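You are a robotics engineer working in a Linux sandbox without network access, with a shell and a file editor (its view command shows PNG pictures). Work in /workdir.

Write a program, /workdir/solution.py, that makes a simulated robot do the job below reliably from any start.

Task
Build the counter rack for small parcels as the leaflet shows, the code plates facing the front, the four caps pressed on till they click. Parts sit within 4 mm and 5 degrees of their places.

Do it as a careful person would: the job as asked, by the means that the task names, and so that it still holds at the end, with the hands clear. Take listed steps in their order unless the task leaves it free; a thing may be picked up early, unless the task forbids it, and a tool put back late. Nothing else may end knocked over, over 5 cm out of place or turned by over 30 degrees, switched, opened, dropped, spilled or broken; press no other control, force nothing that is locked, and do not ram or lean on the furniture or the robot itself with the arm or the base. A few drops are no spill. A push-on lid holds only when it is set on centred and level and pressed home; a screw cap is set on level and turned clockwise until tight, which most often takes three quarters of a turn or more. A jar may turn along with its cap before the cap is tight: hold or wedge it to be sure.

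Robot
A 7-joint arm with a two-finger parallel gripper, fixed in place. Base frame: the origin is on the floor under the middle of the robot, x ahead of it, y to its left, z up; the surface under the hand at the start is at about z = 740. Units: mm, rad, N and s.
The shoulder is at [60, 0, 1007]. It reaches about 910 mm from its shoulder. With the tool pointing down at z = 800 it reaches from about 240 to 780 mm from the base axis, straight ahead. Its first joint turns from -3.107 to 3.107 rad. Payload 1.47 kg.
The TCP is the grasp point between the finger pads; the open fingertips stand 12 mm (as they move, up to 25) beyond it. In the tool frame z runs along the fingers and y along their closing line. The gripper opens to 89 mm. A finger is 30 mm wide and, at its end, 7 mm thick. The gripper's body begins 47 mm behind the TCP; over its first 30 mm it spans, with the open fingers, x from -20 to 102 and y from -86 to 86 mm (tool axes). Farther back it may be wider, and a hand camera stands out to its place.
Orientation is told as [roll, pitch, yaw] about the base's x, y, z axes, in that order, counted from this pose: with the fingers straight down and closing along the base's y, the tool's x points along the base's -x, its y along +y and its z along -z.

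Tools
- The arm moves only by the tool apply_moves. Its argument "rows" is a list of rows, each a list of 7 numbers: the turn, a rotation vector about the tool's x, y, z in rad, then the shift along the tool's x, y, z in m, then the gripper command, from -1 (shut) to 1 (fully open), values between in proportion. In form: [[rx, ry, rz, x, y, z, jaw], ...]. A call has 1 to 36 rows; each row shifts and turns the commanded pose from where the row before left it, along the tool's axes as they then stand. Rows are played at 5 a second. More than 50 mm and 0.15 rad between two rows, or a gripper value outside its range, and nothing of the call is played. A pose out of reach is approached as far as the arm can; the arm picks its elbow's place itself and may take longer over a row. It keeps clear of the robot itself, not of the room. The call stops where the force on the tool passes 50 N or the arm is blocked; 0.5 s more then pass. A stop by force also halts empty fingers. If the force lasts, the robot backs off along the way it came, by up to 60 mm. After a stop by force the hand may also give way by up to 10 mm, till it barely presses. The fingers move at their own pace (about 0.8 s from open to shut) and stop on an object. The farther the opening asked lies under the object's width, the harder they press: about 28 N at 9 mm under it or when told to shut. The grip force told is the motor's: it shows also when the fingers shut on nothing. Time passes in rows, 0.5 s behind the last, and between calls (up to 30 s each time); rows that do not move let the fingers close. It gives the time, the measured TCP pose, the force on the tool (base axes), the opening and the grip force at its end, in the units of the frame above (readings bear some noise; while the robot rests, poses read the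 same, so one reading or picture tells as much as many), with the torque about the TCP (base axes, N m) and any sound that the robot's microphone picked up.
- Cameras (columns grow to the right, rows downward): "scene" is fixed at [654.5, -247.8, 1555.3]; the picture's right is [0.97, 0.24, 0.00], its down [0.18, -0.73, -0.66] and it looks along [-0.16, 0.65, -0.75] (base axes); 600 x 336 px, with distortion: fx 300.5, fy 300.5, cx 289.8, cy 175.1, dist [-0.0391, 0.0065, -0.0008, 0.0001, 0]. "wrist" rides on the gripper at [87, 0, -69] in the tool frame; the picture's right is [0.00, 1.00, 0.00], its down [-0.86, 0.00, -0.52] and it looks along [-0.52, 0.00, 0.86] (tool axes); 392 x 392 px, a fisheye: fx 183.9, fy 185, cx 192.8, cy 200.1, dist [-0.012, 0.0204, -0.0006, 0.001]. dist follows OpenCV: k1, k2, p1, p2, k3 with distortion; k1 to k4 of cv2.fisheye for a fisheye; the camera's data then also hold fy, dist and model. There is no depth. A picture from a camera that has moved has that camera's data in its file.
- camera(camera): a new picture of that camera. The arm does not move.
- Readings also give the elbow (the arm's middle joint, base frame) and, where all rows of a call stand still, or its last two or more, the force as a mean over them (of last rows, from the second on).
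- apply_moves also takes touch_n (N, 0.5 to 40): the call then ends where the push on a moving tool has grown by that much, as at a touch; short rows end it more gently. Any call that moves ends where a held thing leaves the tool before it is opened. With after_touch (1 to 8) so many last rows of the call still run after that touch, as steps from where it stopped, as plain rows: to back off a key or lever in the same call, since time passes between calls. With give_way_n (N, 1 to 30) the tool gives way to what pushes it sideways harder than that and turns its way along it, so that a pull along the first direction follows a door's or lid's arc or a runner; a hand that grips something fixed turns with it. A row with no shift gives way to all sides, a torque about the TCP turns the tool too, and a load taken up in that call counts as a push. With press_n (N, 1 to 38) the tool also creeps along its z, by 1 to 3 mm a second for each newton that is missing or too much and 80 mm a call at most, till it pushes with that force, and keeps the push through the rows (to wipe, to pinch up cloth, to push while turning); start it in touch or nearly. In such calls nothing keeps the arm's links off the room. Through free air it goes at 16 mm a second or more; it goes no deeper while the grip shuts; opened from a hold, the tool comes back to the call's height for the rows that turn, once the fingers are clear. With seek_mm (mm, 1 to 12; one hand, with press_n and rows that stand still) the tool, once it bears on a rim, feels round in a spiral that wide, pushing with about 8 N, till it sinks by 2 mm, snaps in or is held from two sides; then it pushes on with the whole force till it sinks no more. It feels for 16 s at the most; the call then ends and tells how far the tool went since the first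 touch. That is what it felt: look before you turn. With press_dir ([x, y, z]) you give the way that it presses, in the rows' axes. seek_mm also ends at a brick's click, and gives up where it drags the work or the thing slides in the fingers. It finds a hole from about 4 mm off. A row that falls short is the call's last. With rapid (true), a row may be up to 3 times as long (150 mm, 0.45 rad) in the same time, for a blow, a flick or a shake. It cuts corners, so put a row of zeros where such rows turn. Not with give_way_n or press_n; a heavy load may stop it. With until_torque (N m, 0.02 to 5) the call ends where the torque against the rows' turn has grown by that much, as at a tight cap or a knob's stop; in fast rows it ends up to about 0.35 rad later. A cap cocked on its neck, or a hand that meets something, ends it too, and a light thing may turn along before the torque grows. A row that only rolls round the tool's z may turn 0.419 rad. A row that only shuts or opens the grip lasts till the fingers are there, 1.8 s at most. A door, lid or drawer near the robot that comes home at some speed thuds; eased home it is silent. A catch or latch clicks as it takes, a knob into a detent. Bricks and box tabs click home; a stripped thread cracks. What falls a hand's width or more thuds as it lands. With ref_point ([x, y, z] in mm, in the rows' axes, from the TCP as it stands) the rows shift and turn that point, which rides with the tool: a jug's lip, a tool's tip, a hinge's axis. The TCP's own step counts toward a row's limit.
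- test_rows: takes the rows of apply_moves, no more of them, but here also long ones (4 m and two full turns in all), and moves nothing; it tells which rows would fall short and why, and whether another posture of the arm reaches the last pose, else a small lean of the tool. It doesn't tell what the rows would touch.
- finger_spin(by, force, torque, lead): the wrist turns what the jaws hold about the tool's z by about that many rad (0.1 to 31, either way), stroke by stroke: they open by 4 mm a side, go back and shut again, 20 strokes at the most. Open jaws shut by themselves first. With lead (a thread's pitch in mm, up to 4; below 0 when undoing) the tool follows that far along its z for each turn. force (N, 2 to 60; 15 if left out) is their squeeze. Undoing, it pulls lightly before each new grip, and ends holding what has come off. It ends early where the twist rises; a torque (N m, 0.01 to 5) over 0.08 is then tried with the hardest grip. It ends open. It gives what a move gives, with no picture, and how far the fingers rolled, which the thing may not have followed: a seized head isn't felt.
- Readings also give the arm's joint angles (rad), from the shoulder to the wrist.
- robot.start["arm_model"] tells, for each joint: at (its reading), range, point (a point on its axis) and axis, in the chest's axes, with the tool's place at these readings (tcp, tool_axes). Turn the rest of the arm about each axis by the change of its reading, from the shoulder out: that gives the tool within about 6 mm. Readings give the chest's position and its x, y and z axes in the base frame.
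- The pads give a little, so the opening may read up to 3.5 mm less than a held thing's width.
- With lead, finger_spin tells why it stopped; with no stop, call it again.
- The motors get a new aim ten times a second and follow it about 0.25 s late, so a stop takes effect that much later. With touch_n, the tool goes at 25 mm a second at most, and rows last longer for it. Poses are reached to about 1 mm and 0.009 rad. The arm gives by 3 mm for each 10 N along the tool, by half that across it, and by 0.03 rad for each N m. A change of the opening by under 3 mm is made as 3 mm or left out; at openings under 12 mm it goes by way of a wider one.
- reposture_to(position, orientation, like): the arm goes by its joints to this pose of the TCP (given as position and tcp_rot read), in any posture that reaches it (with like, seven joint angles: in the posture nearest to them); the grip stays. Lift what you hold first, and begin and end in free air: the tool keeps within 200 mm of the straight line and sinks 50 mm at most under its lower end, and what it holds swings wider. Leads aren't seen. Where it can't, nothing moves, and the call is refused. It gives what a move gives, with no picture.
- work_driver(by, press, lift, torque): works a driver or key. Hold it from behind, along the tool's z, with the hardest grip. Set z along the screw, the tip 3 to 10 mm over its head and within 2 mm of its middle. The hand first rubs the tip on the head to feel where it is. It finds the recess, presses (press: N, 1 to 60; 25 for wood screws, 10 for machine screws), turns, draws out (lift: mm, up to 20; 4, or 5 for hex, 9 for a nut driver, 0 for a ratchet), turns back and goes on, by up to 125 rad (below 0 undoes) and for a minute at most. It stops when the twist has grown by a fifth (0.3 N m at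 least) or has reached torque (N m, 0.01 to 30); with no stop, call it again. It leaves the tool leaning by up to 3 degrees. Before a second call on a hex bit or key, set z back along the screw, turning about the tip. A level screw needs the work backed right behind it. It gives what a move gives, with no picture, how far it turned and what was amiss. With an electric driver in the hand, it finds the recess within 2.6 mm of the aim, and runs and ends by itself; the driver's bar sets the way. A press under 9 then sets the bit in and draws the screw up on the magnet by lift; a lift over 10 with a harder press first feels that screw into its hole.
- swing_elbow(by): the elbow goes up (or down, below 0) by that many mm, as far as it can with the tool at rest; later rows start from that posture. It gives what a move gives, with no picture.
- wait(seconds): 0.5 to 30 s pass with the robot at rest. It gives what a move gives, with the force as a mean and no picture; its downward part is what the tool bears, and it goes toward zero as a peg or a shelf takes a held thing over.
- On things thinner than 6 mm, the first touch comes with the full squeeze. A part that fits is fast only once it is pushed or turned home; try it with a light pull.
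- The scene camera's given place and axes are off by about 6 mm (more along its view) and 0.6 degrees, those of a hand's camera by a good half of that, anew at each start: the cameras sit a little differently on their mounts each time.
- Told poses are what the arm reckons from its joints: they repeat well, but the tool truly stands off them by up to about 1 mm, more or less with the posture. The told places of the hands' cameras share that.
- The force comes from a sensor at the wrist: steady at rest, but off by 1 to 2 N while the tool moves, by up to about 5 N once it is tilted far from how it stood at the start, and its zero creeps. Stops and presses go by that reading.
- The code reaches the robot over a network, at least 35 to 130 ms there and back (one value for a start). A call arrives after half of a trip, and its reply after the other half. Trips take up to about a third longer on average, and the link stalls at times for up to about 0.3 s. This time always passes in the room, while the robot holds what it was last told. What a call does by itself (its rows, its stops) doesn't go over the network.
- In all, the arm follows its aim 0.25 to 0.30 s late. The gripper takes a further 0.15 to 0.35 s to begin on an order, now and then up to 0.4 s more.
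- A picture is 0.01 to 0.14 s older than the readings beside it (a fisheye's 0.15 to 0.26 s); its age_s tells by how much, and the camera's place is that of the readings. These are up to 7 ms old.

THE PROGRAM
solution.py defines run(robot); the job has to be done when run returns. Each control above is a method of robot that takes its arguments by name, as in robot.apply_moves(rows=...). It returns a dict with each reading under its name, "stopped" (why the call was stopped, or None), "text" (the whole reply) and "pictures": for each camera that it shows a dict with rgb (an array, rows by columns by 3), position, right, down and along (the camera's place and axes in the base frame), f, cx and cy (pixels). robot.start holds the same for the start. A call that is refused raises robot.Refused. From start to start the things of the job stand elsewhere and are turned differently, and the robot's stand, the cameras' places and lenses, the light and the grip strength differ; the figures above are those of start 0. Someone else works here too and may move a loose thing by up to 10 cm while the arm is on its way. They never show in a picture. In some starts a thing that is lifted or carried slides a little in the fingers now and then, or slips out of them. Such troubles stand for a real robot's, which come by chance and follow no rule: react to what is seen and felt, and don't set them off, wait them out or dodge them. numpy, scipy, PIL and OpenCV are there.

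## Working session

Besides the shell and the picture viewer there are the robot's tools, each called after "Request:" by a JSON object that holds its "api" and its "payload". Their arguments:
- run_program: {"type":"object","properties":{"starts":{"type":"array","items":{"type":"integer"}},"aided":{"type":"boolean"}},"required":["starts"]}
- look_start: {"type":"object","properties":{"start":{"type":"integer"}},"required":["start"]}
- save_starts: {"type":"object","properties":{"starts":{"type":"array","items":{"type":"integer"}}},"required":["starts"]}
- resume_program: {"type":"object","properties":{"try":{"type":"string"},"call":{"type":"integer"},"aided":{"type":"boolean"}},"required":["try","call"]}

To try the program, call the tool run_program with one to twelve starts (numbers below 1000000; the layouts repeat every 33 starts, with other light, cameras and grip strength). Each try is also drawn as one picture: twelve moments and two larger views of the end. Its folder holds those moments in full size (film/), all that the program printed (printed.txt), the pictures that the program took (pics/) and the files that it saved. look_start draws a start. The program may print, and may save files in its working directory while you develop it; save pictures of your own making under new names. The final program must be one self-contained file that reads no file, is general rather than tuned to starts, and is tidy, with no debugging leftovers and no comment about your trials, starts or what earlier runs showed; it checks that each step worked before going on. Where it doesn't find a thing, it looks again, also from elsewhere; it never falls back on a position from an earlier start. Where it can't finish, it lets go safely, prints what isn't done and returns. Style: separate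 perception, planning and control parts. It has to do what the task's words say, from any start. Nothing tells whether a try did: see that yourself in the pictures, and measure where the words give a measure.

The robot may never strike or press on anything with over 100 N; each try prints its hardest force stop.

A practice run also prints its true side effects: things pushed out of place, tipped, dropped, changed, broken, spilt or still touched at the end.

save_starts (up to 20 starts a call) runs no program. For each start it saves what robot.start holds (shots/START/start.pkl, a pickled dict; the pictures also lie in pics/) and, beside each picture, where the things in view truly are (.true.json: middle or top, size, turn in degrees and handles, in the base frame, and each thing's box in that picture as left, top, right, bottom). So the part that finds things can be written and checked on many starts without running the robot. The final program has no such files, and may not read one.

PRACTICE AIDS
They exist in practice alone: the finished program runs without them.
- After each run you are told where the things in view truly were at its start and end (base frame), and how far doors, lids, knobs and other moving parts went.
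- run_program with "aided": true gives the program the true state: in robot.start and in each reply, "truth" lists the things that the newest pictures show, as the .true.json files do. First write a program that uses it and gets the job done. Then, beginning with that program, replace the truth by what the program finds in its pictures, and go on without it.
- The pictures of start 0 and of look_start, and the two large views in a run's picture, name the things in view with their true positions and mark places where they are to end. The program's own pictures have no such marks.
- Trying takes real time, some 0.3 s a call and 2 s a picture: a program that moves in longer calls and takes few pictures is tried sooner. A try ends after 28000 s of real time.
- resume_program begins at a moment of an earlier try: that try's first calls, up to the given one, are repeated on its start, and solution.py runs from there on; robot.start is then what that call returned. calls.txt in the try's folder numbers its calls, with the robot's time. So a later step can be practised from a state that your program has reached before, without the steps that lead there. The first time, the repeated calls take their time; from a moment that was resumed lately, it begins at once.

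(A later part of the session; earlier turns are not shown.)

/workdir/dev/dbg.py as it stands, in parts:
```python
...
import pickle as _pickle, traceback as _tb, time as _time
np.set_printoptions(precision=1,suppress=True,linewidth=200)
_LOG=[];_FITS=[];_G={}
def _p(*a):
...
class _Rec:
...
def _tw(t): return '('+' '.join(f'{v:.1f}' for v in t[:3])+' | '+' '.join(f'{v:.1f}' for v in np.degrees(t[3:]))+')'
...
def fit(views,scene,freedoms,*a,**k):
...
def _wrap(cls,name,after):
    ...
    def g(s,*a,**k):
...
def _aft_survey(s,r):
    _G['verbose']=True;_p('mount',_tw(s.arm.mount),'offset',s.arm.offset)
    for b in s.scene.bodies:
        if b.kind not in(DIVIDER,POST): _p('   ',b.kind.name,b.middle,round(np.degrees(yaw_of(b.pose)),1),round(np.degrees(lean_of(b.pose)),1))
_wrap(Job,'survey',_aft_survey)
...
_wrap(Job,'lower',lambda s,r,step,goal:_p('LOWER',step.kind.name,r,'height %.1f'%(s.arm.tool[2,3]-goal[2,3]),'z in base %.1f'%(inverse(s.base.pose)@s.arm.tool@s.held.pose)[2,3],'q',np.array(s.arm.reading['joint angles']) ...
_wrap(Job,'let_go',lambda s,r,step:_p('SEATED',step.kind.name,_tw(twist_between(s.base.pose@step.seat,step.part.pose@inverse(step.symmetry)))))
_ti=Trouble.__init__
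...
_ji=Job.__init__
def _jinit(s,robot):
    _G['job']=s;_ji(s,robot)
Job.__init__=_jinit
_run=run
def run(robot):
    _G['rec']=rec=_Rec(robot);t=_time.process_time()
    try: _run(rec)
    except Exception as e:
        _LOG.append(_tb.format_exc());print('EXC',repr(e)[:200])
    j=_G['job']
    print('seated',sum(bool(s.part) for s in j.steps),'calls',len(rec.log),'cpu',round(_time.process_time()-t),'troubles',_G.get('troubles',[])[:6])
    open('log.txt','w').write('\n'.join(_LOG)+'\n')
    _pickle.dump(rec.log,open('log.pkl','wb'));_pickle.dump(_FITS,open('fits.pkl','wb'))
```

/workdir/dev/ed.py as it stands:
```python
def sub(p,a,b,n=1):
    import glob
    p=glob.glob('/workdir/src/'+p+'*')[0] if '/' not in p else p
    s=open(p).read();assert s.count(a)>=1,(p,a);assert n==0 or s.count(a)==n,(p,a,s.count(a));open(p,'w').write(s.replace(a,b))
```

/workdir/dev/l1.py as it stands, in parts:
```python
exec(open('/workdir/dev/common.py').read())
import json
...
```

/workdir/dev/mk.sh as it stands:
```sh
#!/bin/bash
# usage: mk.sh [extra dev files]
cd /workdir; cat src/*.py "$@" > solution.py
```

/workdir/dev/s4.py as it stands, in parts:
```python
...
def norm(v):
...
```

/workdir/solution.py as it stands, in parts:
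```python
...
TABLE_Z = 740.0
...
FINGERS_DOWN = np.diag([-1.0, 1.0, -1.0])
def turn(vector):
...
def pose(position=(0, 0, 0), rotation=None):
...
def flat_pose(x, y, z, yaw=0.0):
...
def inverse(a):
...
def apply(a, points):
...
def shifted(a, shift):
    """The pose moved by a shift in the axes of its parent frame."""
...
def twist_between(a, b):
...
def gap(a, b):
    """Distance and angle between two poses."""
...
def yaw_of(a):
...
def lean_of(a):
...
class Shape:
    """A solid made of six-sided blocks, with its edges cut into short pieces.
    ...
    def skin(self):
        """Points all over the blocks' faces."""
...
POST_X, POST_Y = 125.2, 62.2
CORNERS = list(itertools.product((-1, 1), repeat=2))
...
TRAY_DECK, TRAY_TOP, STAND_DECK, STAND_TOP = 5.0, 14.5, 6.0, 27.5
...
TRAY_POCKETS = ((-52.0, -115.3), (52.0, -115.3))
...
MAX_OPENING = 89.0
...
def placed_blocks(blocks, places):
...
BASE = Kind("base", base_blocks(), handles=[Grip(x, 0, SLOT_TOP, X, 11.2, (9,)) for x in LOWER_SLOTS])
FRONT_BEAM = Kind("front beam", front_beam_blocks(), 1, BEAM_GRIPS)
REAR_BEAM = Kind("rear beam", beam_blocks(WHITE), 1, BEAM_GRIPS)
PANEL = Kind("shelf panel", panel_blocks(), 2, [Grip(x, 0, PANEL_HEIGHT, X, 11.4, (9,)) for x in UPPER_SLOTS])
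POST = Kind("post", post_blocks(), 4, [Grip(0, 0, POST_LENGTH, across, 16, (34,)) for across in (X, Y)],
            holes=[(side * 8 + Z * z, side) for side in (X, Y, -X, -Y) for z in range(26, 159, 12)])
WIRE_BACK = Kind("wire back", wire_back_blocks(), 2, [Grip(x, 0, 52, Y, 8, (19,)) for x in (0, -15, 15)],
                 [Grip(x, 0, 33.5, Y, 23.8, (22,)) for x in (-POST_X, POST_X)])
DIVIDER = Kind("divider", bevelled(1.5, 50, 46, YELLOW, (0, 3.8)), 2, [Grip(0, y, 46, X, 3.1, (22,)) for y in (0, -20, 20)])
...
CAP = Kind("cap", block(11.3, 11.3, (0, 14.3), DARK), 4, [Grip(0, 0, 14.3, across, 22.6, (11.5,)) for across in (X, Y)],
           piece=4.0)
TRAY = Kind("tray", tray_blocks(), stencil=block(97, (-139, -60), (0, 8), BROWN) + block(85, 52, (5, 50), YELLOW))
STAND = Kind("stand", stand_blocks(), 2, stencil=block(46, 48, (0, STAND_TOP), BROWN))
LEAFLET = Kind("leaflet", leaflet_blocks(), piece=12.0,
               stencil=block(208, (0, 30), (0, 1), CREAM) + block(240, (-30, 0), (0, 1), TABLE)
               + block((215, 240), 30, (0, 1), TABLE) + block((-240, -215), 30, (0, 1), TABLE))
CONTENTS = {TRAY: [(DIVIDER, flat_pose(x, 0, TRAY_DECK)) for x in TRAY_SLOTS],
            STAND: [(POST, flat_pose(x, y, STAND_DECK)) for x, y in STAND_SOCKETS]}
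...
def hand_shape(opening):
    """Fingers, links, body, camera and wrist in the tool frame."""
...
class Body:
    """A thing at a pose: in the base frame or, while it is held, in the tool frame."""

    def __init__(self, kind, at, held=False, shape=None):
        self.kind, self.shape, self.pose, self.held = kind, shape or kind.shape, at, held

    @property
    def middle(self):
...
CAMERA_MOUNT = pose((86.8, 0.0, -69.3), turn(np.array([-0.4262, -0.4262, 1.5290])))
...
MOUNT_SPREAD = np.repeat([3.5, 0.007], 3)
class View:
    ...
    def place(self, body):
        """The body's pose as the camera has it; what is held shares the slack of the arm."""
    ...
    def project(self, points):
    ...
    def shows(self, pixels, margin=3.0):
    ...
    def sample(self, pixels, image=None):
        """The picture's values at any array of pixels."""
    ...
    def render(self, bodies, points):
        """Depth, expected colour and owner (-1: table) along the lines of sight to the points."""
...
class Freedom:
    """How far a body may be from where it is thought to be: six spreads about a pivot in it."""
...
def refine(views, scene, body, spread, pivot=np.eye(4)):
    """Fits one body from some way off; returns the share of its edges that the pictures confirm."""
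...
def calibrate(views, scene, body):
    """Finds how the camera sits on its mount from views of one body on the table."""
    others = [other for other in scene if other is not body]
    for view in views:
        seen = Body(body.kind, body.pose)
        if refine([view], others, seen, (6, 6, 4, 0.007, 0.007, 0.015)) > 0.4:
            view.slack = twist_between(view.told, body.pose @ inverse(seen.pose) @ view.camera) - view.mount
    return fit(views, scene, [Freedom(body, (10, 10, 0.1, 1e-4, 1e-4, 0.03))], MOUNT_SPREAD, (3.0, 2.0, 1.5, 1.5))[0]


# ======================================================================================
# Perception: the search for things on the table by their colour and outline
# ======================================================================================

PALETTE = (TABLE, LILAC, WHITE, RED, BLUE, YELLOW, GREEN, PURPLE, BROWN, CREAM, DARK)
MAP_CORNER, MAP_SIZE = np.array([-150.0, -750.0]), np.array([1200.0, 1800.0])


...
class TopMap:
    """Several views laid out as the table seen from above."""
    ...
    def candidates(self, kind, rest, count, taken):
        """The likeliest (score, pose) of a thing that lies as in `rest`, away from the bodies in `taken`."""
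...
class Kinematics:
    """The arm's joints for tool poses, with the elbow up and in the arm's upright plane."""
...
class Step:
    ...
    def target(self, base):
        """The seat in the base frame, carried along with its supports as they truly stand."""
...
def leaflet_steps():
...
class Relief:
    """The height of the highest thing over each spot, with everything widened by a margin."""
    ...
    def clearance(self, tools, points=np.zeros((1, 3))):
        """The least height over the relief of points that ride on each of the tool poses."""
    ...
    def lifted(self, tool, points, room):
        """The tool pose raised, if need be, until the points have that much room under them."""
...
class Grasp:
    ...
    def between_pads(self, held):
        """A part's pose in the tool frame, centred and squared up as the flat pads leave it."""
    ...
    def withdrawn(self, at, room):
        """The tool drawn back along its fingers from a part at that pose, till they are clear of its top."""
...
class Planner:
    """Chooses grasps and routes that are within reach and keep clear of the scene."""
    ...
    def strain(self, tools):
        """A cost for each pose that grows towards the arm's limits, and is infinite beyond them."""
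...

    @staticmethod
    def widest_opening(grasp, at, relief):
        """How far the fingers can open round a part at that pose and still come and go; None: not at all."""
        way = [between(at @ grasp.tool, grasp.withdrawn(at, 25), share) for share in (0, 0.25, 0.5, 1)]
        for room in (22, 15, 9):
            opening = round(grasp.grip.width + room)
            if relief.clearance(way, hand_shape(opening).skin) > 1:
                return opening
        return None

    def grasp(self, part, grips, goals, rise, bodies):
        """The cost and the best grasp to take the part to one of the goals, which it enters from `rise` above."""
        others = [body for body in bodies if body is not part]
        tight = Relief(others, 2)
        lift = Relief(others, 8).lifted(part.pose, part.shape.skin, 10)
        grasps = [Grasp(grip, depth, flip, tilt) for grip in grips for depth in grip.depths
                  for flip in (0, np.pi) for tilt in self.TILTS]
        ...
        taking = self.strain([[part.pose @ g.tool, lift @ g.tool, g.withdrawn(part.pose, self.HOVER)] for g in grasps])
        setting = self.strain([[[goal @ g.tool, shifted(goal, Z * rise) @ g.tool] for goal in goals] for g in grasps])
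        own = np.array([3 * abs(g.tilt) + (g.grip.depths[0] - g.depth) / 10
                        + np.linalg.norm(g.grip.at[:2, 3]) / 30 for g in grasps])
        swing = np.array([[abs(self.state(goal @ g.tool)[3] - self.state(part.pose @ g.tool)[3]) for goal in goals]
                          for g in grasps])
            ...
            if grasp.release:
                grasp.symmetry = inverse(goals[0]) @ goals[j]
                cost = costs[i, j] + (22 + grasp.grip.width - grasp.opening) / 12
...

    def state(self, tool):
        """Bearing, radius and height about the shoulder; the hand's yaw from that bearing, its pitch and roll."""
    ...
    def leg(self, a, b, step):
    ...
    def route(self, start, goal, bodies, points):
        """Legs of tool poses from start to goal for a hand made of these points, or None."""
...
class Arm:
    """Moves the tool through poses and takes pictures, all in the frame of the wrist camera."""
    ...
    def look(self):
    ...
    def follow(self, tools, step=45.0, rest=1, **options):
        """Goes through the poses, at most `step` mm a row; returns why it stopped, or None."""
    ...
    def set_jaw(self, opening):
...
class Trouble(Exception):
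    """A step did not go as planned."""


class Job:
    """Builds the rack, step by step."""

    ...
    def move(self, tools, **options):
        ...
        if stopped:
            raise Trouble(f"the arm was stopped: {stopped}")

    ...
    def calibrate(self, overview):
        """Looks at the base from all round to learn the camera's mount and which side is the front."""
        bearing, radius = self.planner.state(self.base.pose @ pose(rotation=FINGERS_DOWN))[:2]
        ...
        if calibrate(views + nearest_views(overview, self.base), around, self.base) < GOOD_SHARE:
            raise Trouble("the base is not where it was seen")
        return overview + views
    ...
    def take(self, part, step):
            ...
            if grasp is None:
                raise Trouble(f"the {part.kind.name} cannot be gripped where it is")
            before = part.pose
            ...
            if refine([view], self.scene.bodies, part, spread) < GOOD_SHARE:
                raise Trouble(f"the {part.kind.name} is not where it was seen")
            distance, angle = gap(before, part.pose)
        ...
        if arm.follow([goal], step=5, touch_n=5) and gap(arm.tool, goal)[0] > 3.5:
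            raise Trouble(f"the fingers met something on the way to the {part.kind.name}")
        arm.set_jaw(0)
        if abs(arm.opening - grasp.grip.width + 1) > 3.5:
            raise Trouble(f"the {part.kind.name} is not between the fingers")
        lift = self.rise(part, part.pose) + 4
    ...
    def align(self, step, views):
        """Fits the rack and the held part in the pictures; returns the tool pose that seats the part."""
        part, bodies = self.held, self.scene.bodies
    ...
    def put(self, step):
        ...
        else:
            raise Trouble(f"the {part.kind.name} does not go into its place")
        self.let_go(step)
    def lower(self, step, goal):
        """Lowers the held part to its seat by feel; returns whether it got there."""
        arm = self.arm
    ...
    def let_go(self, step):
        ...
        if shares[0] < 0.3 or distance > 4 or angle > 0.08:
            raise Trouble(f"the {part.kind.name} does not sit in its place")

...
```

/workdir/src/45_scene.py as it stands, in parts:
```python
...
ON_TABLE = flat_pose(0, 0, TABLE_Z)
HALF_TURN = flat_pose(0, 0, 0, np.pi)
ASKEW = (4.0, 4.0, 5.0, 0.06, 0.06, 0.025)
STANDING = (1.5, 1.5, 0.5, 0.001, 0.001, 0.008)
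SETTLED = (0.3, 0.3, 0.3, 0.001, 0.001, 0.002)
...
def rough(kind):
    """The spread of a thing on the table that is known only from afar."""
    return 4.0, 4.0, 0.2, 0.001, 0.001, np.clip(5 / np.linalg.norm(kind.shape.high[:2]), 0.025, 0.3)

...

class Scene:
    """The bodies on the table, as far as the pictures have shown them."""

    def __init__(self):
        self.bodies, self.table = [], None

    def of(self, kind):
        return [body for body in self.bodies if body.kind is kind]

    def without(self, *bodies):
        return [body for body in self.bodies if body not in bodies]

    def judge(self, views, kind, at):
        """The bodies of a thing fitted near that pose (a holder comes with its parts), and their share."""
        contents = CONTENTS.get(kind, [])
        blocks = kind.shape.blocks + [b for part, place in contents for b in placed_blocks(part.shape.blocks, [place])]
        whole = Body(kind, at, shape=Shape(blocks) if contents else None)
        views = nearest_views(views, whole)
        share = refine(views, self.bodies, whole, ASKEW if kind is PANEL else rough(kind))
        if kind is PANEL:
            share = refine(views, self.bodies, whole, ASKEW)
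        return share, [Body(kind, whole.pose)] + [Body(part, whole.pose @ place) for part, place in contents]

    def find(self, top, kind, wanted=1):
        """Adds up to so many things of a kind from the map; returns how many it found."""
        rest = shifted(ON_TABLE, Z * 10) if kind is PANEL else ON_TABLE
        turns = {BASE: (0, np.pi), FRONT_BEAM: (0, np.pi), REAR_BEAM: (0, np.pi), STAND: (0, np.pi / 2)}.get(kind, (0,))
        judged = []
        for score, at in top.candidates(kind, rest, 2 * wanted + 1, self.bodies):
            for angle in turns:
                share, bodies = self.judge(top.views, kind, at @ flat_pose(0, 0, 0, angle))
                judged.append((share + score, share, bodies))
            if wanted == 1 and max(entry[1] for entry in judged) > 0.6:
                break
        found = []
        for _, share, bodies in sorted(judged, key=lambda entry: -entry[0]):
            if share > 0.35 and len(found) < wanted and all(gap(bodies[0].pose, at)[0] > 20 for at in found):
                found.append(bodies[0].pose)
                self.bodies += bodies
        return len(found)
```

```bash
cd /workdir && python - <<'E'
import sys;sys.path.insert(0,'/workdir/dev')
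from ed import sub
sub('20','''    def __init__(self, kind, at, held=False, shape=None):
        self.kind, self.shape, self.pose, self.held = kind, shape or kind.shape, at, held
''','''    def __init__(self, kind, at, held=False, shape=None, carrier=None):
        self.kind, self.shape, self.pose, self.held, self.carrier = kind, shape or kind.shape, at, held, carrier
''')
sub('20','''CONTENTS = {''','''HOLDERS = (BASE, LEAFLET, TRAY, STAND)
KIT = {PANEL: 1, FRONT_BEAM: 1, REAR_BEAM: 1, WIRE_BACK: 1, POST: 4, DIVIDER: 5, GREEN_PLATE: 1, PURPLE_PLATE: 1, CAP: 4}
CONTENTS = {''')
sub('35','''    """Finds how the camera sits on its mount from views of one body on the table."""
    others = [other for other in scene if other is not body]
    for view in views:
        seen = Body(body.kind, body.pose)
        if refine([view], others, seen, (6, 6, 4, 0.007, 0.007, 0.015)) > 0.4:
            view.slack = twist_between(view.told, body.pose @ inverse(seen.pose) @ view.camera) - view.mount
    return fit(views, scene, [Freedom(body, (10, 10, 0.1, 1e-4, 1e-4, 0.03))], MOUNT_SPREAD, (3.0, 2.0, 1.5, 1.5))[0]
''','''    """Finds how the camera sits on its mount from views of one body on the table."""
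    others = [other for other in scene if other is not body]
    for view in views:
        seen = Body(body.kind, body.pose)
        if refine([view], others, seen, (6, 6, 4, 0.007, 0.007, 0.015)) > 0.4:
            view.slack = twist_between(view.told, body.pose @ inverse(seen.pose) @ view.camera) - view.mount
    fit(views, scene, [Freedom(body, (10, 10, 0.1, 1e-4, 1e-4, 0.03))], MOUNT_SPREAD, (3.0, 2.0, 1.5, 1.5))


def colour_miss(view, scene, body):
    """How far the picture's colours over a body are from the body's own, whatever the brightness."""
    points = apply(body.pose, body.shape.skin)
    _, expected, owner = view.render([body, *scene, view.hand], points)
    ratio = np.log((view.sample(view.project(points)) + 15) / (expected + 15))[owner == 0]
    return np.abs(ratio - np.median(ratio)).mean() if len(ratio) else np.inf
''')
s=open('src/45_scene.py').read()
s=s[:s.index('class Scene:')]+'''class Scene:
    """The bodies on the table, as far as the pictures have shown them."""

    def __init__(self):
        self.bodies, self.table = [], None

    def of(self, kind):
        return [body for body in self.bodies if body.kind is kind]

    def without(self, *bodies):
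        return [body for body in self.bodies if body not in bodies]

    def load(self, carrier):
        return [body for body in self.bodies if body.carrier is carrier]

    def loose(self):
        """The parts that lie on their own."""
        return [body for body in self.load(None) if body.kind in KIT and not body.held]

    def move(self, body, at):
        """Puts a body, with all that it carries, at a pose."""
        for part in self.load(body):
            part.pose = at @ inverse(body.pose) @ part.pose
        body.pose = at

    def track(self, views, body, spread):
        """Fits a body near where it was; returns whether the pictures show it there."""
        seen = Body(body.kind, body.pose)
        confirmed = refine(views, self.without(body), seen, spread) >= GOOD_SHARE
        if confirmed:
            self.move(body, seen.pose)
        return confirmed

    @staticmethod
    def judge(views, around, kind, at, contents):
        """The share and the pose of a thing with its contents, fitted near that pose."""
        blocks = kind.shape.blocks + [b for part, place in contents for b in placed_blocks(part.shape.blocks, [place])]
        whole = Body(kind, at, shape=Shape(blocks) if contents else None)
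        views = nearest_views(views, whole)
        share = refine(views, around, whole, rough(kind))
        if kind is PANEL:
            share = refine(views, around, whole, rough(kind))
        return share, whole.pose

    def find(self, top, kind, wanted=1):
        """Adds up to so many things of a kind from the map; returns how many it found."""
        rest = shifted(ON_TABLE, Z * 10) if kind is PANEL else ON_TABLE
        turns = {BASE: (0, np.pi), FRONT_BEAM: (0, np.pi), REAR_BEAM: (0, np.pi), STAND: (0, np.pi / 2)}.get(kind, (0,))
        contents, judged, found = CONTENTS.get(kind, []), [], []
        for score, start in top.candidates(kind, rest, 2 * wanted + 1, self.bodies):
            for angle in turns:
                share, at = self.judge(top.views, self.bodies, kind, start @ flat_pose(0, 0, 0, angle), contents)
                judged.append((share + score, share, at))
            if wanted == 1 and max(entry[1] for entry in judged) > 0.6:
                break
        for _, share, at in sorted(judged, key=lambda entry: -entry[0]):
            if share > 0.35 and len(found) < wanted and all(gap(at, other.pose)[0] > 20 for other in found):
                found.append(Body(kind, at))
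                self.bodies += [found[-1]] + [Body(part, at @ place, carrier=found[-1]) for part, place in contents]
        return len(found)

    def find_again(self, top, body):
        """Finds a known holder with its load, where it was or where it has been moved; returns whether it did."""
        contents = [(part.kind, inverse(body.pose) @ part.pose) for part in self.load(body)]
        around = self.without(body, *self.load(body))
        starts = [body.pose] + [min((at @ flat_pose(0, 0, 0, k * np.pi / 2) for k in range(4)),
                                    key=lambda turned: gap(turned, body.pose)[1])
                                for _, at in top.candidates(body.kind, ON_TABLE, 3, around)]
        for start in starts:
            share, at = self.judge(top.views, around, body.kind, start, contents)
            if share >= GOOD_SHARE:
                self.move(body, at)
                return True
        return False

    def find_holders(self, top):
        """Finds the base, the leaflet, the tray and the stand; returns the kinds that were not seen."""
        self.bodies = self.without(*self.loose())
        return [kind for kind in HOLDERS
                if not (self.find_again(top, self.of(kind)[0]) if self.of(kind) else self.find(top, kind))]

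    def find_parts(self, top):
        """Finds the parts that are neither in a holder nor in the hand."""
        self.bodies = self.without(*self.loose())
        for kind, count in KIT.items():
            if len(self.of(kind)) < count:
                self.find(top, kind, count - len(self.of(kind)))

    def read_plates(self, view, tray):
        """Adds the plates in the tray's pockets, each with the colour and the facing that the picture shows."""
        plates = []
        for x, y in TRAY_POCKETS:
            options = [Body(kind, tray.pose @ flat_pose(x, y, TRAY_DECK, yaw), carrier=tray)
                       for kind in (GREEN_PLATE, PURPLE_PLATE) for yaw in (0, np.pi)]
            plates.append(min(options, key=lambda plate: colour_miss(view, self.bodies, plate)))
        if plates[0].kind is not plates[1].kind:
            self.bodies += plates
        return plates[0].kind is not plates[1].kind

'''
s=s.replace('''    return 4.0, 4.0, 0.2, 0.001''','''    if kind is PANEL:
        return 4.0, 4.0, 5.0, 0.06, 0.06, 0.025
    return 4.0, 4.0, 0.2, 0.001''').replace("ASKEW = (4.0, 4.0, 5.0, 0.06, 0.06, 0.025)\n","")
open('src/45_scene.py','w').write(s)

sub('60','''    def grasp(self, part, grips, goals, rise, bodies):
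        """The cost and the best grasp to take the part to one of the goals, which it enters from `rise` above."""
        others = [body for body in bodies if body is not part]
        tight = Relief(others, 2)
        lift = Relief(others, 8).lifted(part.pose, part.shape.skin, 10)
''','''    @staticmethod
    def rise(part, at, bodies):
        """How far over that pose the part is clear of everything."""
        return 6 - Relief([body for body in bodies if body is not part], 8).clearance(at, part.shape.skin)

    def grasp(self, part, grips, goal, bodies):
        """The cost and the best grasp to take the part to the goal, in any turn that leaves it the same."""
        tight = Relief([body for body in bodies if body is not part], 2)
        lift, rise = shifted(part.pose, Z * (self.rise(part, part.pose, bodies) + 4)), self.rise(part, goal, bodies)
        goals = [goal @ symmetry for symmetry in part.kind.symmetries]
''')
sub('60','''        setting = self.strain([[[goal @ g.tool, shifted(goal, Z * rise) @ g.tool] for goal in goals] for g in grasps])''','''        setting = self.strain([[[at @ g.tool, shifted(at, Z * rise) @ g.tool] for at in goals] for g in grasps])''')
sub('60','''[[abs(self.state(goal @ g.tool)[3] - self.state(part.pose @ g.tool)[3]) for goal in goals]''','''[[abs(self.state(at @ g.tool)[3] - self.state(part.pose @ g.tool)[3]) for at in goals]''')
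sub('60','grasp.symmetry = inverse(goals[0]) @ goals[j]','grasp.symmetry = part.kind.symmetries[j]')
E
cat > src/65_layout.py <<'E'

# ======================================================================================
# Planning: room on the table
# ======================================================================================


class Layout:
    """Decides whether the base and the loose parts can stay where they are, and where else they can go."""

    FARTHEST_POST, NEAREST_POST = 706.0, 280.0

    def __init__(self, planner, scene):
        self.planner, self.scene = planner, scene

    def radii(self, points):
        return np.linalg.norm(points[..., :2] - self.planner.kinematics.shoulder[:2], axis=-1)

    def room(self, bodies):
        """A function that tells how far points are from the bodies and from the table's edge."""
        step = int(TopMap.CELL / Relief.CELL)
        free = (Relief(bodies, 0).top[::step, ::step] <= TABLE_Z) & (self.scene.table > 0)
        distance = cv2.distanceTransform(free.astype(np.uint8), cv2.DIST_L2, 5) * TopMap.CELL

        def at(points):
            cells = np.rint((points[..., :2] - MAP_CORNER) / TopMap.CELL).astype(int)
            return distance[cells[..., 1].clip(0, free.shape[0] - 1), cells[..., 0].clip(0, free.shape[1] - 1)]
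        return at

    def base_place(self, base):
        """The nearest pose for the base with all its posts in easy reach, and the parts that lie in its way."""
        posts = np.array([(i * POST_X, j * POST_Y, 0) for i, j in CORNERS])

        def in_reach(at, margin):
            radii = self.radii(apply(at, posts))
            return radii.max() < self.FARTHEST_POST - margin and radii.min() > self.NEAREST_POST + margin

        if in_reach(base.pose, 0):
            return base.pose, []
        loose, foot = self.scene.loose(), base.shape.skin[base.shape.skin[:, 2] == 0]
        room = self.room(self.scene.without(base, *self.scene.load(base), *loose))
        spare = min(10, room(apply(base.pose, foot)).min())
        options = []
        for shift in itertools.product(range(-140, 141, 7), range(-140, 141, 7), [0]):
            at = shifted(base.pose, shift)
            if in_reach(at, 10) and room(apply(at, foot)).min() >= spare:
                local = [apply(inverse(at), apply(part.pose, part.shape.skin))[:, :2] for part in loose]
                blocking = [part for part, points in zip(loose, local)
                            if (np.abs(points) < base.shape.high[:2] + 8).all(1).any()]
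                options.append((np.linalg.norm(shift) + 60 * len(blocking), at, blocking))
        return min(options, key=lambda option: option[0])[1:] if options else (base.pose, [])

    def turns(self, steps, base, at):
        """For each loose part, its seat and the bodies that will stand about when its turn comes."""
        bodies, turns = self.scene.without(base) + [Body(BASE, at)], {}
        spare = [body for body in bodies if body.carrier is not base]
        for step in steps:
            part = next((body for body in spare if body.kind is step.kind), None)
            if step.part is None and part is not None:
                if part.carrier is None:
                    turns[part] = at @ step.seat, bodies
                spare.remove(part)
                bodies = [body for body in bodies if body is not part] + [Body(step.kind, at @ step.seat)]
        return turns

    def awkward(self, part, seat, later):
        return self.planner.grasp(part, part.kind.grips, seat, later)[1] is None

    def free_place(self, part, seat, later):
        """A pose on the table that the part can be taken to now, and to its seat from later; None: there is none."""
        others = [body for body in later if body is not part]
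        room = self.room(others + self.scene.without(part))
        spots = np.stack(np.meshgrid(*(np.arange(low, low + size, 20) for low, size in zip(MAP_CORNER, MAP_SIZE)), [0]), -1)
        spots = spots.reshape(-1, 3)
        spots = spots[(room(spots) > 25) & (self.radii(spots) > 300) & (self.radii(spots) < 700)]
        options = []
        for yaw in np.arange(-6, 6) * np.pi / 6 + yaw_of(part.pose):
            spare = room(spots[:, None] + part.shape.skin[::3] @ turn(Z * yaw).T).min(1)
            costs = np.linalg.norm(spots[:, :2] - part.pose[:2, 3], axis=1) / 20 - np.minimum(spare, 50)
            costs += np.abs(self.radii(spots) - 480) / 10 + 4 * abs(yaw - yaw_of(part.pose))
            options += [(cost, flat_pose(x, y, TABLE_Z, yaw)) for cost, (x, y, _) in zip(costs[spare > 14], spots[spare > 14])]
        tried = []
        for _, at in sorted(options, key=lambda option: option[0]):
            if len(tried) < 15 and all(np.dot(gap(at, other), (1 / 50, 1.5)) > 1 for other in tried):
                tried.append(at)
                if (self.planner.grasp(part, part.kind.grips + part.kind.handles, at, self.scene.bodies)[1]
                        and not self.awkward(Body(part.kind, at), seat, others)):
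                    return at
        return None

E
python - <<'E'
import sys;sys.path.insert(0,'/workdir/dev')
from ed import sub
sub('20',"name, Shape(blocks, piece, holes), grips, handles","name, Shape(blocks, piece, holes), list(grips), list(handles)")
E
cat > src/80_job.py <<'E'

# ======================================================================================
# Control: the job
# ======================================================================================


class Trouble(Exception):
    """A step did not go as planned."""


class Job:
    """Builds the rack, step by step."""

    ATTEMPTS = 6

    def __init__(self, robot):
        self.arm = Arm(robot)
        self.planner = Planner(Kinematics(robot.start))
        self.scene = Scene()
        self.layout = Layout(self.planner, self.scene)
        self.steps = leaflet_steps()
        self.held = self.grasp = None
        self.calibrated = self.plates_read = self.surveyed = False
        self.overviews = 0

    @property
    def base(self):
        return self.scene.of(BASE)[0]

    # ---- moving -------------------------------------------------------------------------

    def hand_points(self):
        points = hand_shape(round(max(self.arm.opening, self.arm.jaw))).skin
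        return np.r_[points, apply(self.held.pose, self.held.shape.skin)] if self.held else points

    def feel(self, tools, **options):
        """Moves, and makes sure that the part is still in the hand; returns why the arm stopped, or None."""
        stopped = self.arm.follow(tools, **options)
        if self.held and self.arm.opening < self.grasp.grip.width / 2:
            lost, self.held = self.held, None
            self.scene.bodies.remove(lost)
            raise Trouble(f"the {lost.kind.name} slipped out of the fingers")
        return stopped

    def move(self, tools, **options):
        stopped = self.feel(tools, **options)
        if stopped:
            raise Trouble(f"the arm was stopped: {stopped}")

    def travel(self, goal):
        legs = self.planner.route(self.arm.aim, goal, self.scene.bodies, self.hand_points())
        if legs is None:
            raise Trouble("there is no free way for the arm")
        self.move([tool for leg in legs for tool in leg + leg[-1:]])

    def look_from(self, tool):
        self.travel(tool)
        return self.arm.look()

    def back_off(self):
        """Takes the hand, or what it holds, straight out of whatever it is near."""
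        arm = self.arm
        if not self.held and self.grasp and arm.jaw == 0:
            arm.set_jaw(self.grasp.opening)
        way = Z if self.held else -arm.aim[:3, 2]
        lift = np.clip(8 - Relief(self.scene.bodies, 4).clearance(arm.aim, self.hand_points()), 0, 110 if self.held else 50)
        self.feel([shifted(arm.aim, way * lift)], step=10)

    # ---- finding ------------------------------------------------------------------------

    def overview(self):
        """Pictures straight down from an arc over the table; each overview takes another arc than the last."""
        radius, height, lead = ((500, 1150, 0), (560, 1120, 10), (440, 1170, -10))[self.overviews % 3]
        self.overviews += 1
        bearings = np.radians(np.array([-28, 2, 32, 60, 88]) + lead)
        if self.planner.kinematics.bearing(self.arm.aim) > bearings[2]:
            bearings = bearings[::-1]
        tools = self.planner.tools([[bearing, radius, height, np.pi / 2, 0.54, 0] for bearing in bearings])
        return [self.look_from(tool @ pose(-CAMERA_MOUNT[:3, 3])) for tool in tools]

    def survey(self):
        """Finds everything on the table afresh."""
        scene = self.scene
        if not self.held:
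            self.arm.jaw = MAX_OPENING
        top = TopMap(self.overview(), scene.table)
        missing = scene.find_holders(top)
        if missing:
            raise Trouble(f"the {missing[0].name} was not found")
        scene.table = top.table
        if not self.calibrated:
            top = TopMap(top.views + self.calibrate(top.views), scene.table)
            scene.find_holders(top)
        if not self.plates_read:
            self.read_plates()
        scene.find_parts(top)
        self.surveyed = True

    def calibrate(self, overview):
        """Looks at the base from all round to learn the camera's mount and which side is the front."""
        base, around = self.base, self.scene.without(self.base)
        bearing, radius = self.planner.state(base.pose @ pose(rotation=FINGERS_DOWN))[:2]
        relief, views = Relief(self.scene.bodies, 26), []
        for yaw in (-2.3, -0.8, 0.8, 2.3):
            tool = self.planner.tools([bearing, min(radius, 620), 860, np.pi + yaw, 0, 0])[0]
            views.append(self.look_from(relief.lifted(tool, self.hand_points(), 16)))
        calibrate(views + nearest_views(overview, base), around, base)
        sides = [Body(BASE, base.pose @ side) for side in (np.eye(4), HALF_TURN)]
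        base.pose = max(sides, key=lambda side: fit(views, around, [Freedom(side, STANDING)])[0]).pose
        calibrate(views + nearest_views(overview, base), around, base)
        if min(fit([view], around, [Freedom(Body(BASE, base.pose), SETTLED)])[0] for view in views) < GOOD_SHARE:
            self.arm.mount[:] = 0
            raise Trouble("the base is not where it was seen")
        self.calibrated = True
        return views

    def read_plates(self):
        """Looks at the faces of the code plates in the tray."""
        tray = self.scene.of(TRAY)[0]
        tools = [tray.pose @ flat_pose(0, TRAY_POCKETS[0][1], 130, yaw) @ pose(rotation=FINGERS_DOWN)
                 for yaw in (np.pi / 2, -np.pi / 2)]
        view = self.look_from(tools[self.planner.strain(tools).argmin()])
        if not (self.scene.track([view], tray, rough(TRAY)) and self.scene.read_plates(view, tray)):
            raise Trouble("the code plates were not made out")
        self.plates_read = True

    # ---- taking a part ------------------------------------------------------------------

    def grip(self, part, grips, goal):
        """Looks at the part from close by and shuts the fingers on it, in a way that suits its goal."""
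        arm = self.arm
        for _ in range(3):
            grasp, before = self.planner.grasp(part, grips, goal, self.scene.bodies)[1], part.pose
            if grasp is None:
                raise Trouble(f"the {part.kind.name} cannot be gripped where it is")
            arm.jaw, self.grasp = grasp.opening, grasp
            view = self.look_from(grasp.withdrawn(part.pose, Planner.HOVER))
            if not self.scene.track([view], part, IN_SLOT if part.carrier else rough(part.kind)):
                raise Trouble(f"the {part.kind.name} is not where it was seen")
            distance, angle = gap(before, part.pose)
            if distance < 5 and angle < 0.06:
                break
        tool = part.pose @ grasp.tool
        self.move([grasp.withdrawn(part.pose, 8)], step=20)
        if arm.follow([tool], step=5, touch_n=5) and gap(arm.tool, tool)[0] > 3.5:
            raise Trouble(f"the fingers met something on the way to the {part.kind.name}")
        arm.set_jaw(0)
        if not max(grasp.grip.width - 4, grasp.grip.width / 2) < arm.opening < grasp.grip.width + 2.5:
            raise Trouble(f"the {part.kind.name} is not between the fingers")

    def take(self, part, grips, goal):
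        self.grip(part, grips, goal)
        lift = self.planner.rise(part, part.pose, self.scene.bodies) + 4
        part.pose = self.grasp.between_pads(inverse(self.arm.tool) @ part.pose)
        part.held, part.carrier, self.held = True, None, part
        self.move([shifted(self.arm.aim, Z * lift)], step=12)

    def release(self):
        """Opens the fingers and draws them back."""
        arm, grasp = self.arm, self.grasp
        if self.held:
            self.held.pose, self.held.held, self.held = arm.tool @ self.held.pose, False, None
        arm.set_jaw(grasp.release)
        self.move([arm.aim @ pose(-Z * (grasp.depth + 25) / np.cos(grasp.tilt))], step=15)

    # ---- making room --------------------------------------------------------------------

    def put_down(self, at):
        """Stands the held part at that pose."""
        goal = at @ inverse(self.held.pose)
        self.travel(shifted(goal, Z * (self.planner.rise(self.held, at, self.scene.bodies) + 20)))
        self.feel([shifted(goal, -Z * 6)], step=5, touch_n=4)
        self.release()

    def set_aside(self, part, seat, later):
        """Moves a part to a free place, from which it can be taken to its seat when its turn comes."""
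        at = self.layout.free_place(part, seat, later)
        if at is None:
            raise Trouble(f"there is no better place for the {part.kind.name}")
        self.take(part, part.kind.grips + part.kind.handles, at)
        self.put_down(at @ self.grasp.symmetry)
        if not self.scene.track([self.arm.look()], part, rough(part.kind)):
            raise Trouble(f"the {part.kind.name} is not where it was put")

    def make_room(self):
        """Draws the base into easy reach, and sets aside what would be out of reach when its turn comes."""
        base = self.base
        at, blocking = self.layout.base_place(base)
        for part in blocking:
            self.set_aside(part, *self.layout.turns(self.steps, base, at)[part])
        if at is not base.pose:
            self.grip(base, BASE.handles, at)
            self.move([self.arm.aim, shifted(self.arm.aim, np.r_[(at - base.pose)[:2, 3], 0])], step=4)
            self.scene.move(base, at)
            self.release()
            if not self.scene.track([self.arm.look()], base, rough(BASE)):
                raise Trouble("the base is not where it was drawn")
        for part in self.layout.turns(self.steps, base, base.pose):
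            seat, later = self.layout.turns(self.steps, base, base.pose)[part]
            if self.layout.awkward(part, seat, later):
                self.set_aside(part, seat, later)

    # ---- seating a part -----------------------------------------------------------------

    def choose(self, step):
        """The part for a step that is easiest to take."""
        spare = [part for part in self.scene.of(step.kind) if part.carrier is not self.base]
        if not spare:
            raise Trouble(f"no {step.kind.name} was found")
        seat = step.target(self.base)
        return min(spare, key=lambda part: np.linalg.norm(part.middle - self.base.middle) / 500
                   + self.planner.grasp(part, part.kind.grips, seat, self.scene.bodies)[0])

    def align(self, step, views):
        """Fits the rack and the held part in the pictures; returns the tool pose that seats the part."""
        part, bodies = self.held, self.scene.bodies
        if not self.scene.track(views, self.base, STANDING):
            raise Trouble("the base is not where it was seen")
        if step.supports:
            fit(views, bodies, [Freedom(self.base, SETTLED)] + [Freedom(s.part, SEATED) for s in step.supports])
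        part.pose = self.grasp.between_pads(part.pose)
        if refine_held(views[-1], bodies, part, self.grasp.pads) < 0.25:
            raise Trouble(f"the {part.kind.name} is not made out in the hand")
        return step.target(self.base) @ self.grasp.symmetry @ inverse(part.pose)

    def put(self, step):
        """Brings the held part over its seat by sight and lowers it by feel."""
        arm, part = self.arm, self.held
        seat = step.target(self.base) @ self.grasp.symmetry
        goal, rise = seat @ inverse(part.pose), self.planner.rise(part, seat, self.scene.bodies)
        aside = goal[:3, 1] * -np.sign(goal[:2, 1] @ goal[:2, 3]) * 30
        above = Relief(self.scene.bodies, 12).lifted(shifted(goal, Z * rise + aside), self.hand_points(), 12)
        views = [self.look_from(above)]
        goal = self.align(step, views)
        self.move([shifted(goal, Z * (above[2, 3] - goal[2, 3])), shifted(goal, Z * rise)], step=15)
        for offset in ((0, 0), (0, 0), (0, 1.2), (0, -1.2), (1.5, 0), (-1.5, 0)):
            if arm.tool[2, 3] - goal[2, 3] > step.entry + 10:
                self.feel([shifted(goal, Z * (step.entry + 6))], step=5, touch_n=4)
            goal = self.align(step, views + [arm.look()]) @ pose((*offset, 0))
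            self.move([shifted(goal, Z * (step.entry + 4))], step=6)
            if self.lower(step, goal):
                return
            self.move([shifted(arm.aim, Z * (goal[2, 3] + step.entry + 6 - arm.aim[2, 3]))], step=10)
        raise Trouble(f"the {part.kind.name} does not go into its place")

    def lower(self, step, goal):
        """Lowers the held part to its seat by feel; returns whether it got there."""
        arm = self.arm
        arm.heard = ""
        for force, pace in ((3, 4), (12, 2)):
            self.feel([shifted(goal, -Z * 7)], step=pace, touch_n=force)
            height = arm.tool[2, 3] - goal[2, 3]
            if height < 2 or height > step.entry - 1.5:
                break
        if step.kind is CAP and height < 6 and "snap" not in arm.heard:
            self.feel([shifted(goal, -Z * 25)], step=2, touch_n=22)
        return "snap" in arm.heard if step.kind is CAP else height < 3.5

    def check(self, step, part):
        """Looks whether the part that was let go sits in its place."""
        shares = fit([self.arm.look()], self.scene.bodies, [Freedom(part, SEATED), Freedom(self.base, SETTLED)])
        distance, angle = gap(self.base.pose @ step.seat @ self.grasp.symmetry, part.pose)
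        if shares[0] < 0.3 or distance > 4 or angle > 0.08:
            raise Trouble(f"the {part.kind.name} does not sit in its place")
        step.part, step.symmetry, part.carrier = part, self.grasp.symmetry, self.base

    def build(self, step):
        if not self.held:
            self.take(self.choose(step), step.kind.grips, step.target(self.base))
        part = self.held
        self.put(step)
        self.release()
        self.check(step, part)

    # ---- the whole job ------------------------------------------------------------------

    def persist(self, step):
        """Does a step; after any trouble it backs off, looks at everything again and tries anew."""
        for _ in range(self.ATTEMPTS):
            try:
                if not self.surveyed:
                    self.back_off()
                    self.survey()
                    if not self.held:
                        self.make_room()
                self.build(step)
                return True
            except Trouble as trouble:
                print(f"{step.kind.name}: {trouble}")
                self.surveyed = False
        return False

    def run(self):
        done = all(self.persist(step) for step in self.steps)
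        self.back_off()
        self.travel(self.planner.tools([0.7, 380, 1080, np.pi, 0, 0])[0])
        print("The rack is built." if done else "Not done: " + ", ".join(s.kind.name for s in self.steps if not s.part))


def run(robot):
    Job(robot).run()
E
python - <<'E'
import sys;sys.path.insert(0,'/workdir/dev')
from ed import sub
p='/workdir/dev/dbg.py'
sub(p,"_wrap(Job,'let_go',lambda s,r,step:_p('SEATED',step.kind.name,_tw(twist_between(s.base.pose@step.seat,step.part.pose@inverse(step.symmetry)))))",
'''_STATES={}
def _state(s):
    B=s.scene.bodies;ix=lambda b:None if b is None else B.index(b)
    return dict(bodies=[(b.kind.name,b.pose,ix(b.carrier)) for b in B],steps=[(ix(t.part),t.symmetry) for t in s.steps],mount=s.arm.mount.copy(),offsets=s.arm.offsets[-9:],table=np.packbits(s.scene.table),shape=s.scene.table.shape)
def _aft_check(s,r,step,part):
    _p('SEATED',step.kind.name,_tw(twist_between(s.base.pose@step.seat,step.part.pose@inverse(step.symmetry))));_STATES[len(_G['rec'].log)-1]=_state(s)
_wrap(Job,'check',_aft_check)
_wrap(Job,'set_aside',lambda s,r,part,*a:_p('SET ASIDE',part.kind.name,part.middle))
_sv=Job.survey
def _surv(s):
    _G['verbose']=False
    try:_sv(s)
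    finally:_G['verbose']=True
Job.survey=_surv''')
sub(p,"    _G['job']=s;_ji(s,robot)\n",'''    _G['job']=s;_ji(s,robot)
    if _G.get('resume'):
        S=_G['resume'];K={k.name:k for k in globals().copy().values() if isinstance(k,Kind)}
        B=s.scene.bodies=[Body(K[n],p) for n,p,_ in S['bodies']]
        for b,(_,_,c) in zip(B,S['bodies']):b.carrier=None if c is None else B[c]
        for t,(i,y) in zip(s.steps,S['steps']):t.part,t.symmetry=(None if i is None else B[i]),y
        s.arm.mount[:]=S['mount'];s.arm.offsets=list(S['offsets']);s.arm.aim=s.arm.tool
        s.scene.table=np.unpackbits(S['table'])[:np.prod(S['shape'])].reshape(S['shape'])
        s.calibrated=s.plates_read=s.surveyed=True;_G['verbose']=True
        _pe=s.persist;s.persist=lambda step:bool(step.part) or _pe(step)
''')
sub(p,"_pickle.dump(_FITS,open('fits.pkl','wb'))","_pickle.dump(_FITS,open('fits.pkl','wb'));_pickle.dump(_STATES,open('states.pkl','wb'))")
sub(p,"for b in s.scene.bodies:\n        if b.kind not in(DIVIDER,POST): _p('   ',b.kind.name,b.middle,round(np.degrees(yaw_of(b.pose)),1),round(np.degrees(lean_of(b.pose)),1))",
"_p('SURVEY',*[f\"{b.kind.name[:7]} {b.middle[0]:.0f},{b.middle[1]:.0f},{b.middle[2]:.0f} {np.degrees(yaw_of(b.pose)):.0f}/{np.degrees(lean_of(b.pose)):.0f};\" for b in s.scene.bodies if b.carrier is None or 'plate' in b.kind.name])")
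sub(p,"np.set_printoptions(precision=1","_pr=print\ndef print(*a):\n    _LOG.append('PRINT '+' '.join(map(str,a)))\nnp.set_printoptions(precision=1")
sub(p,"print('EXC'","_pr('EXC'");sub(p,"    print('seated'","    _pr('seated'")
E
cat > dev/res.py <<'E'
# usage: res.py RUN CALL [extra files] -> solution.py that resumes from the saved state
import sys,glob,pickle,base64,zlib,subprocess
d=glob.glob(f'/workdir/runs/{sys.argv[1]}*')[0];S=pickle.load(open(d+'/states.pkl','rb'))
if len(sys.argv)<3: print({k:sum(i is not None for i,_ in v['steps']) for k,v in S.items()});sys.exit()
open('/workdir/dev/_res.py','w').write(f"\nimport base64 as _b,zlib as _z\n_G['resume']=_pickle.loads(_z.decompress(_b.b64decode({base64.b64encode(zlib.compress(pickle.dumps(S[int(sys.argv[2])])))!r})))\n")
subprocess.run(['/workdir/dev/mk.sh','dev/dbg.py','dev/_res.py']+sys.argv[3:])
E
dev/mk.sh dev/dbg.py && python -c "import solution" && python -m pyflakes solution.py 2>&1 | head
```

```text
python3.13: No module named pyflakes
```

Request:
{"api": "run_program", "payload": {"starts": [0]}}

```text
start 0: the program ran to its end; ended at 665 s after 312 calls; force stops 0; side effects: rack mesh is still touched; picture: runs/016_start0/film.png
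truly, at the start (base frame, mm): rack base middle [470.0, 412.0, 762.0], turned -47.0 degrees; rack post middle [343.0, 644.0, 833.0], turned -45.0 degrees; rack post middle [380.0, 607.0, 833.0], turned -45.0 degrees; rack post middle [303.0, 605.0, 833.0], turned -45.0 degrees; rack post middle [340.0, 568.0, 833.0], turned -45.0 degrees; front beam middle [316.0, 242.0, 753.0], turned -51.0 degrees; rear beam middle [371.0, 281.0, 753.0], turned -44.0 degrees; shelf panel middle [178.0, 525.0, 764.0], turned 45.0 degrees; wire back middle [282.0, 821.0, 766.0], turned 61.0 degrees; shelf divider middle [628.0, 277.0, 768.0], turned -45.0 degrees; shelf divider middle [656.0, 249.0, 768.0], turned -45.0 degrees; shelf divider middle [684.0, 221.0, 768.0], turned -45.0 degrees; shelf divider middle [713.0, 192.0, 768.0], turned -45.0 degrees; shelf divider middle [741.0, 164.0, 768.0], turned -45.0 degrees; code plate middle [566.0, 176.0, 763.0], turned -45.0 degrees; code plate middle [640.0, 103.0, 763.0], turned -45.0 degrees
truly, at the end (base frame, mm): rack base middle [470.0, 412.0, 762.0], turned -47.0 degrees; rack post middle [600.0, 362.0, 843.0], turned -47.0 degrees; rack post middle [509.0, 278.0, 843.0], turned -47.0 degrees; rack post middle [431.0, 546.0, 843.0], turned -48.0 degrees; rack post middle [340.0, 462.0, 843.0], turned -47.0 degrees; front beam middle [423.0, 369.0, 853.0], turned -47.0 degrees; rear beam middle [516.0, 453.0, 853.0], turned 133.0 degrees; shelf panel middle [470.0, 412.0, 865.0], turned -47.0 degrees; wire back middle [341.0, 237.0, 1041.0], turned 41.0 degrees; shelf divider middle [508.0, 371.0, 779.0], turned -47.0 degrees; shelf divider middle [444.0, 439.0, 887.0], turned -47.0 degrees; shelf divider middle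 [496.0, 384.0, 887.0], turned -48.0 degrees; code plate middle [416.0, 362.0, 774.0], turned -47.0 degrees; code plate middle [415.0, 362.0, 861.0], turned -48.0 degrees; post cap middle [488.0, 161.0, 747.0], turned -50.0 degrees; post cap middle [471.0, 79.0, 747.0], turned -65.0 degrees
seated 14 calls 313 cpu 115 troubles ['the base is not where it was seen', 'the base is not where it was seen', 'the base is not where it was seen', 'the base is not where it was seen', 'the base is not where it was seen', 'the base is not where it was seen']
```

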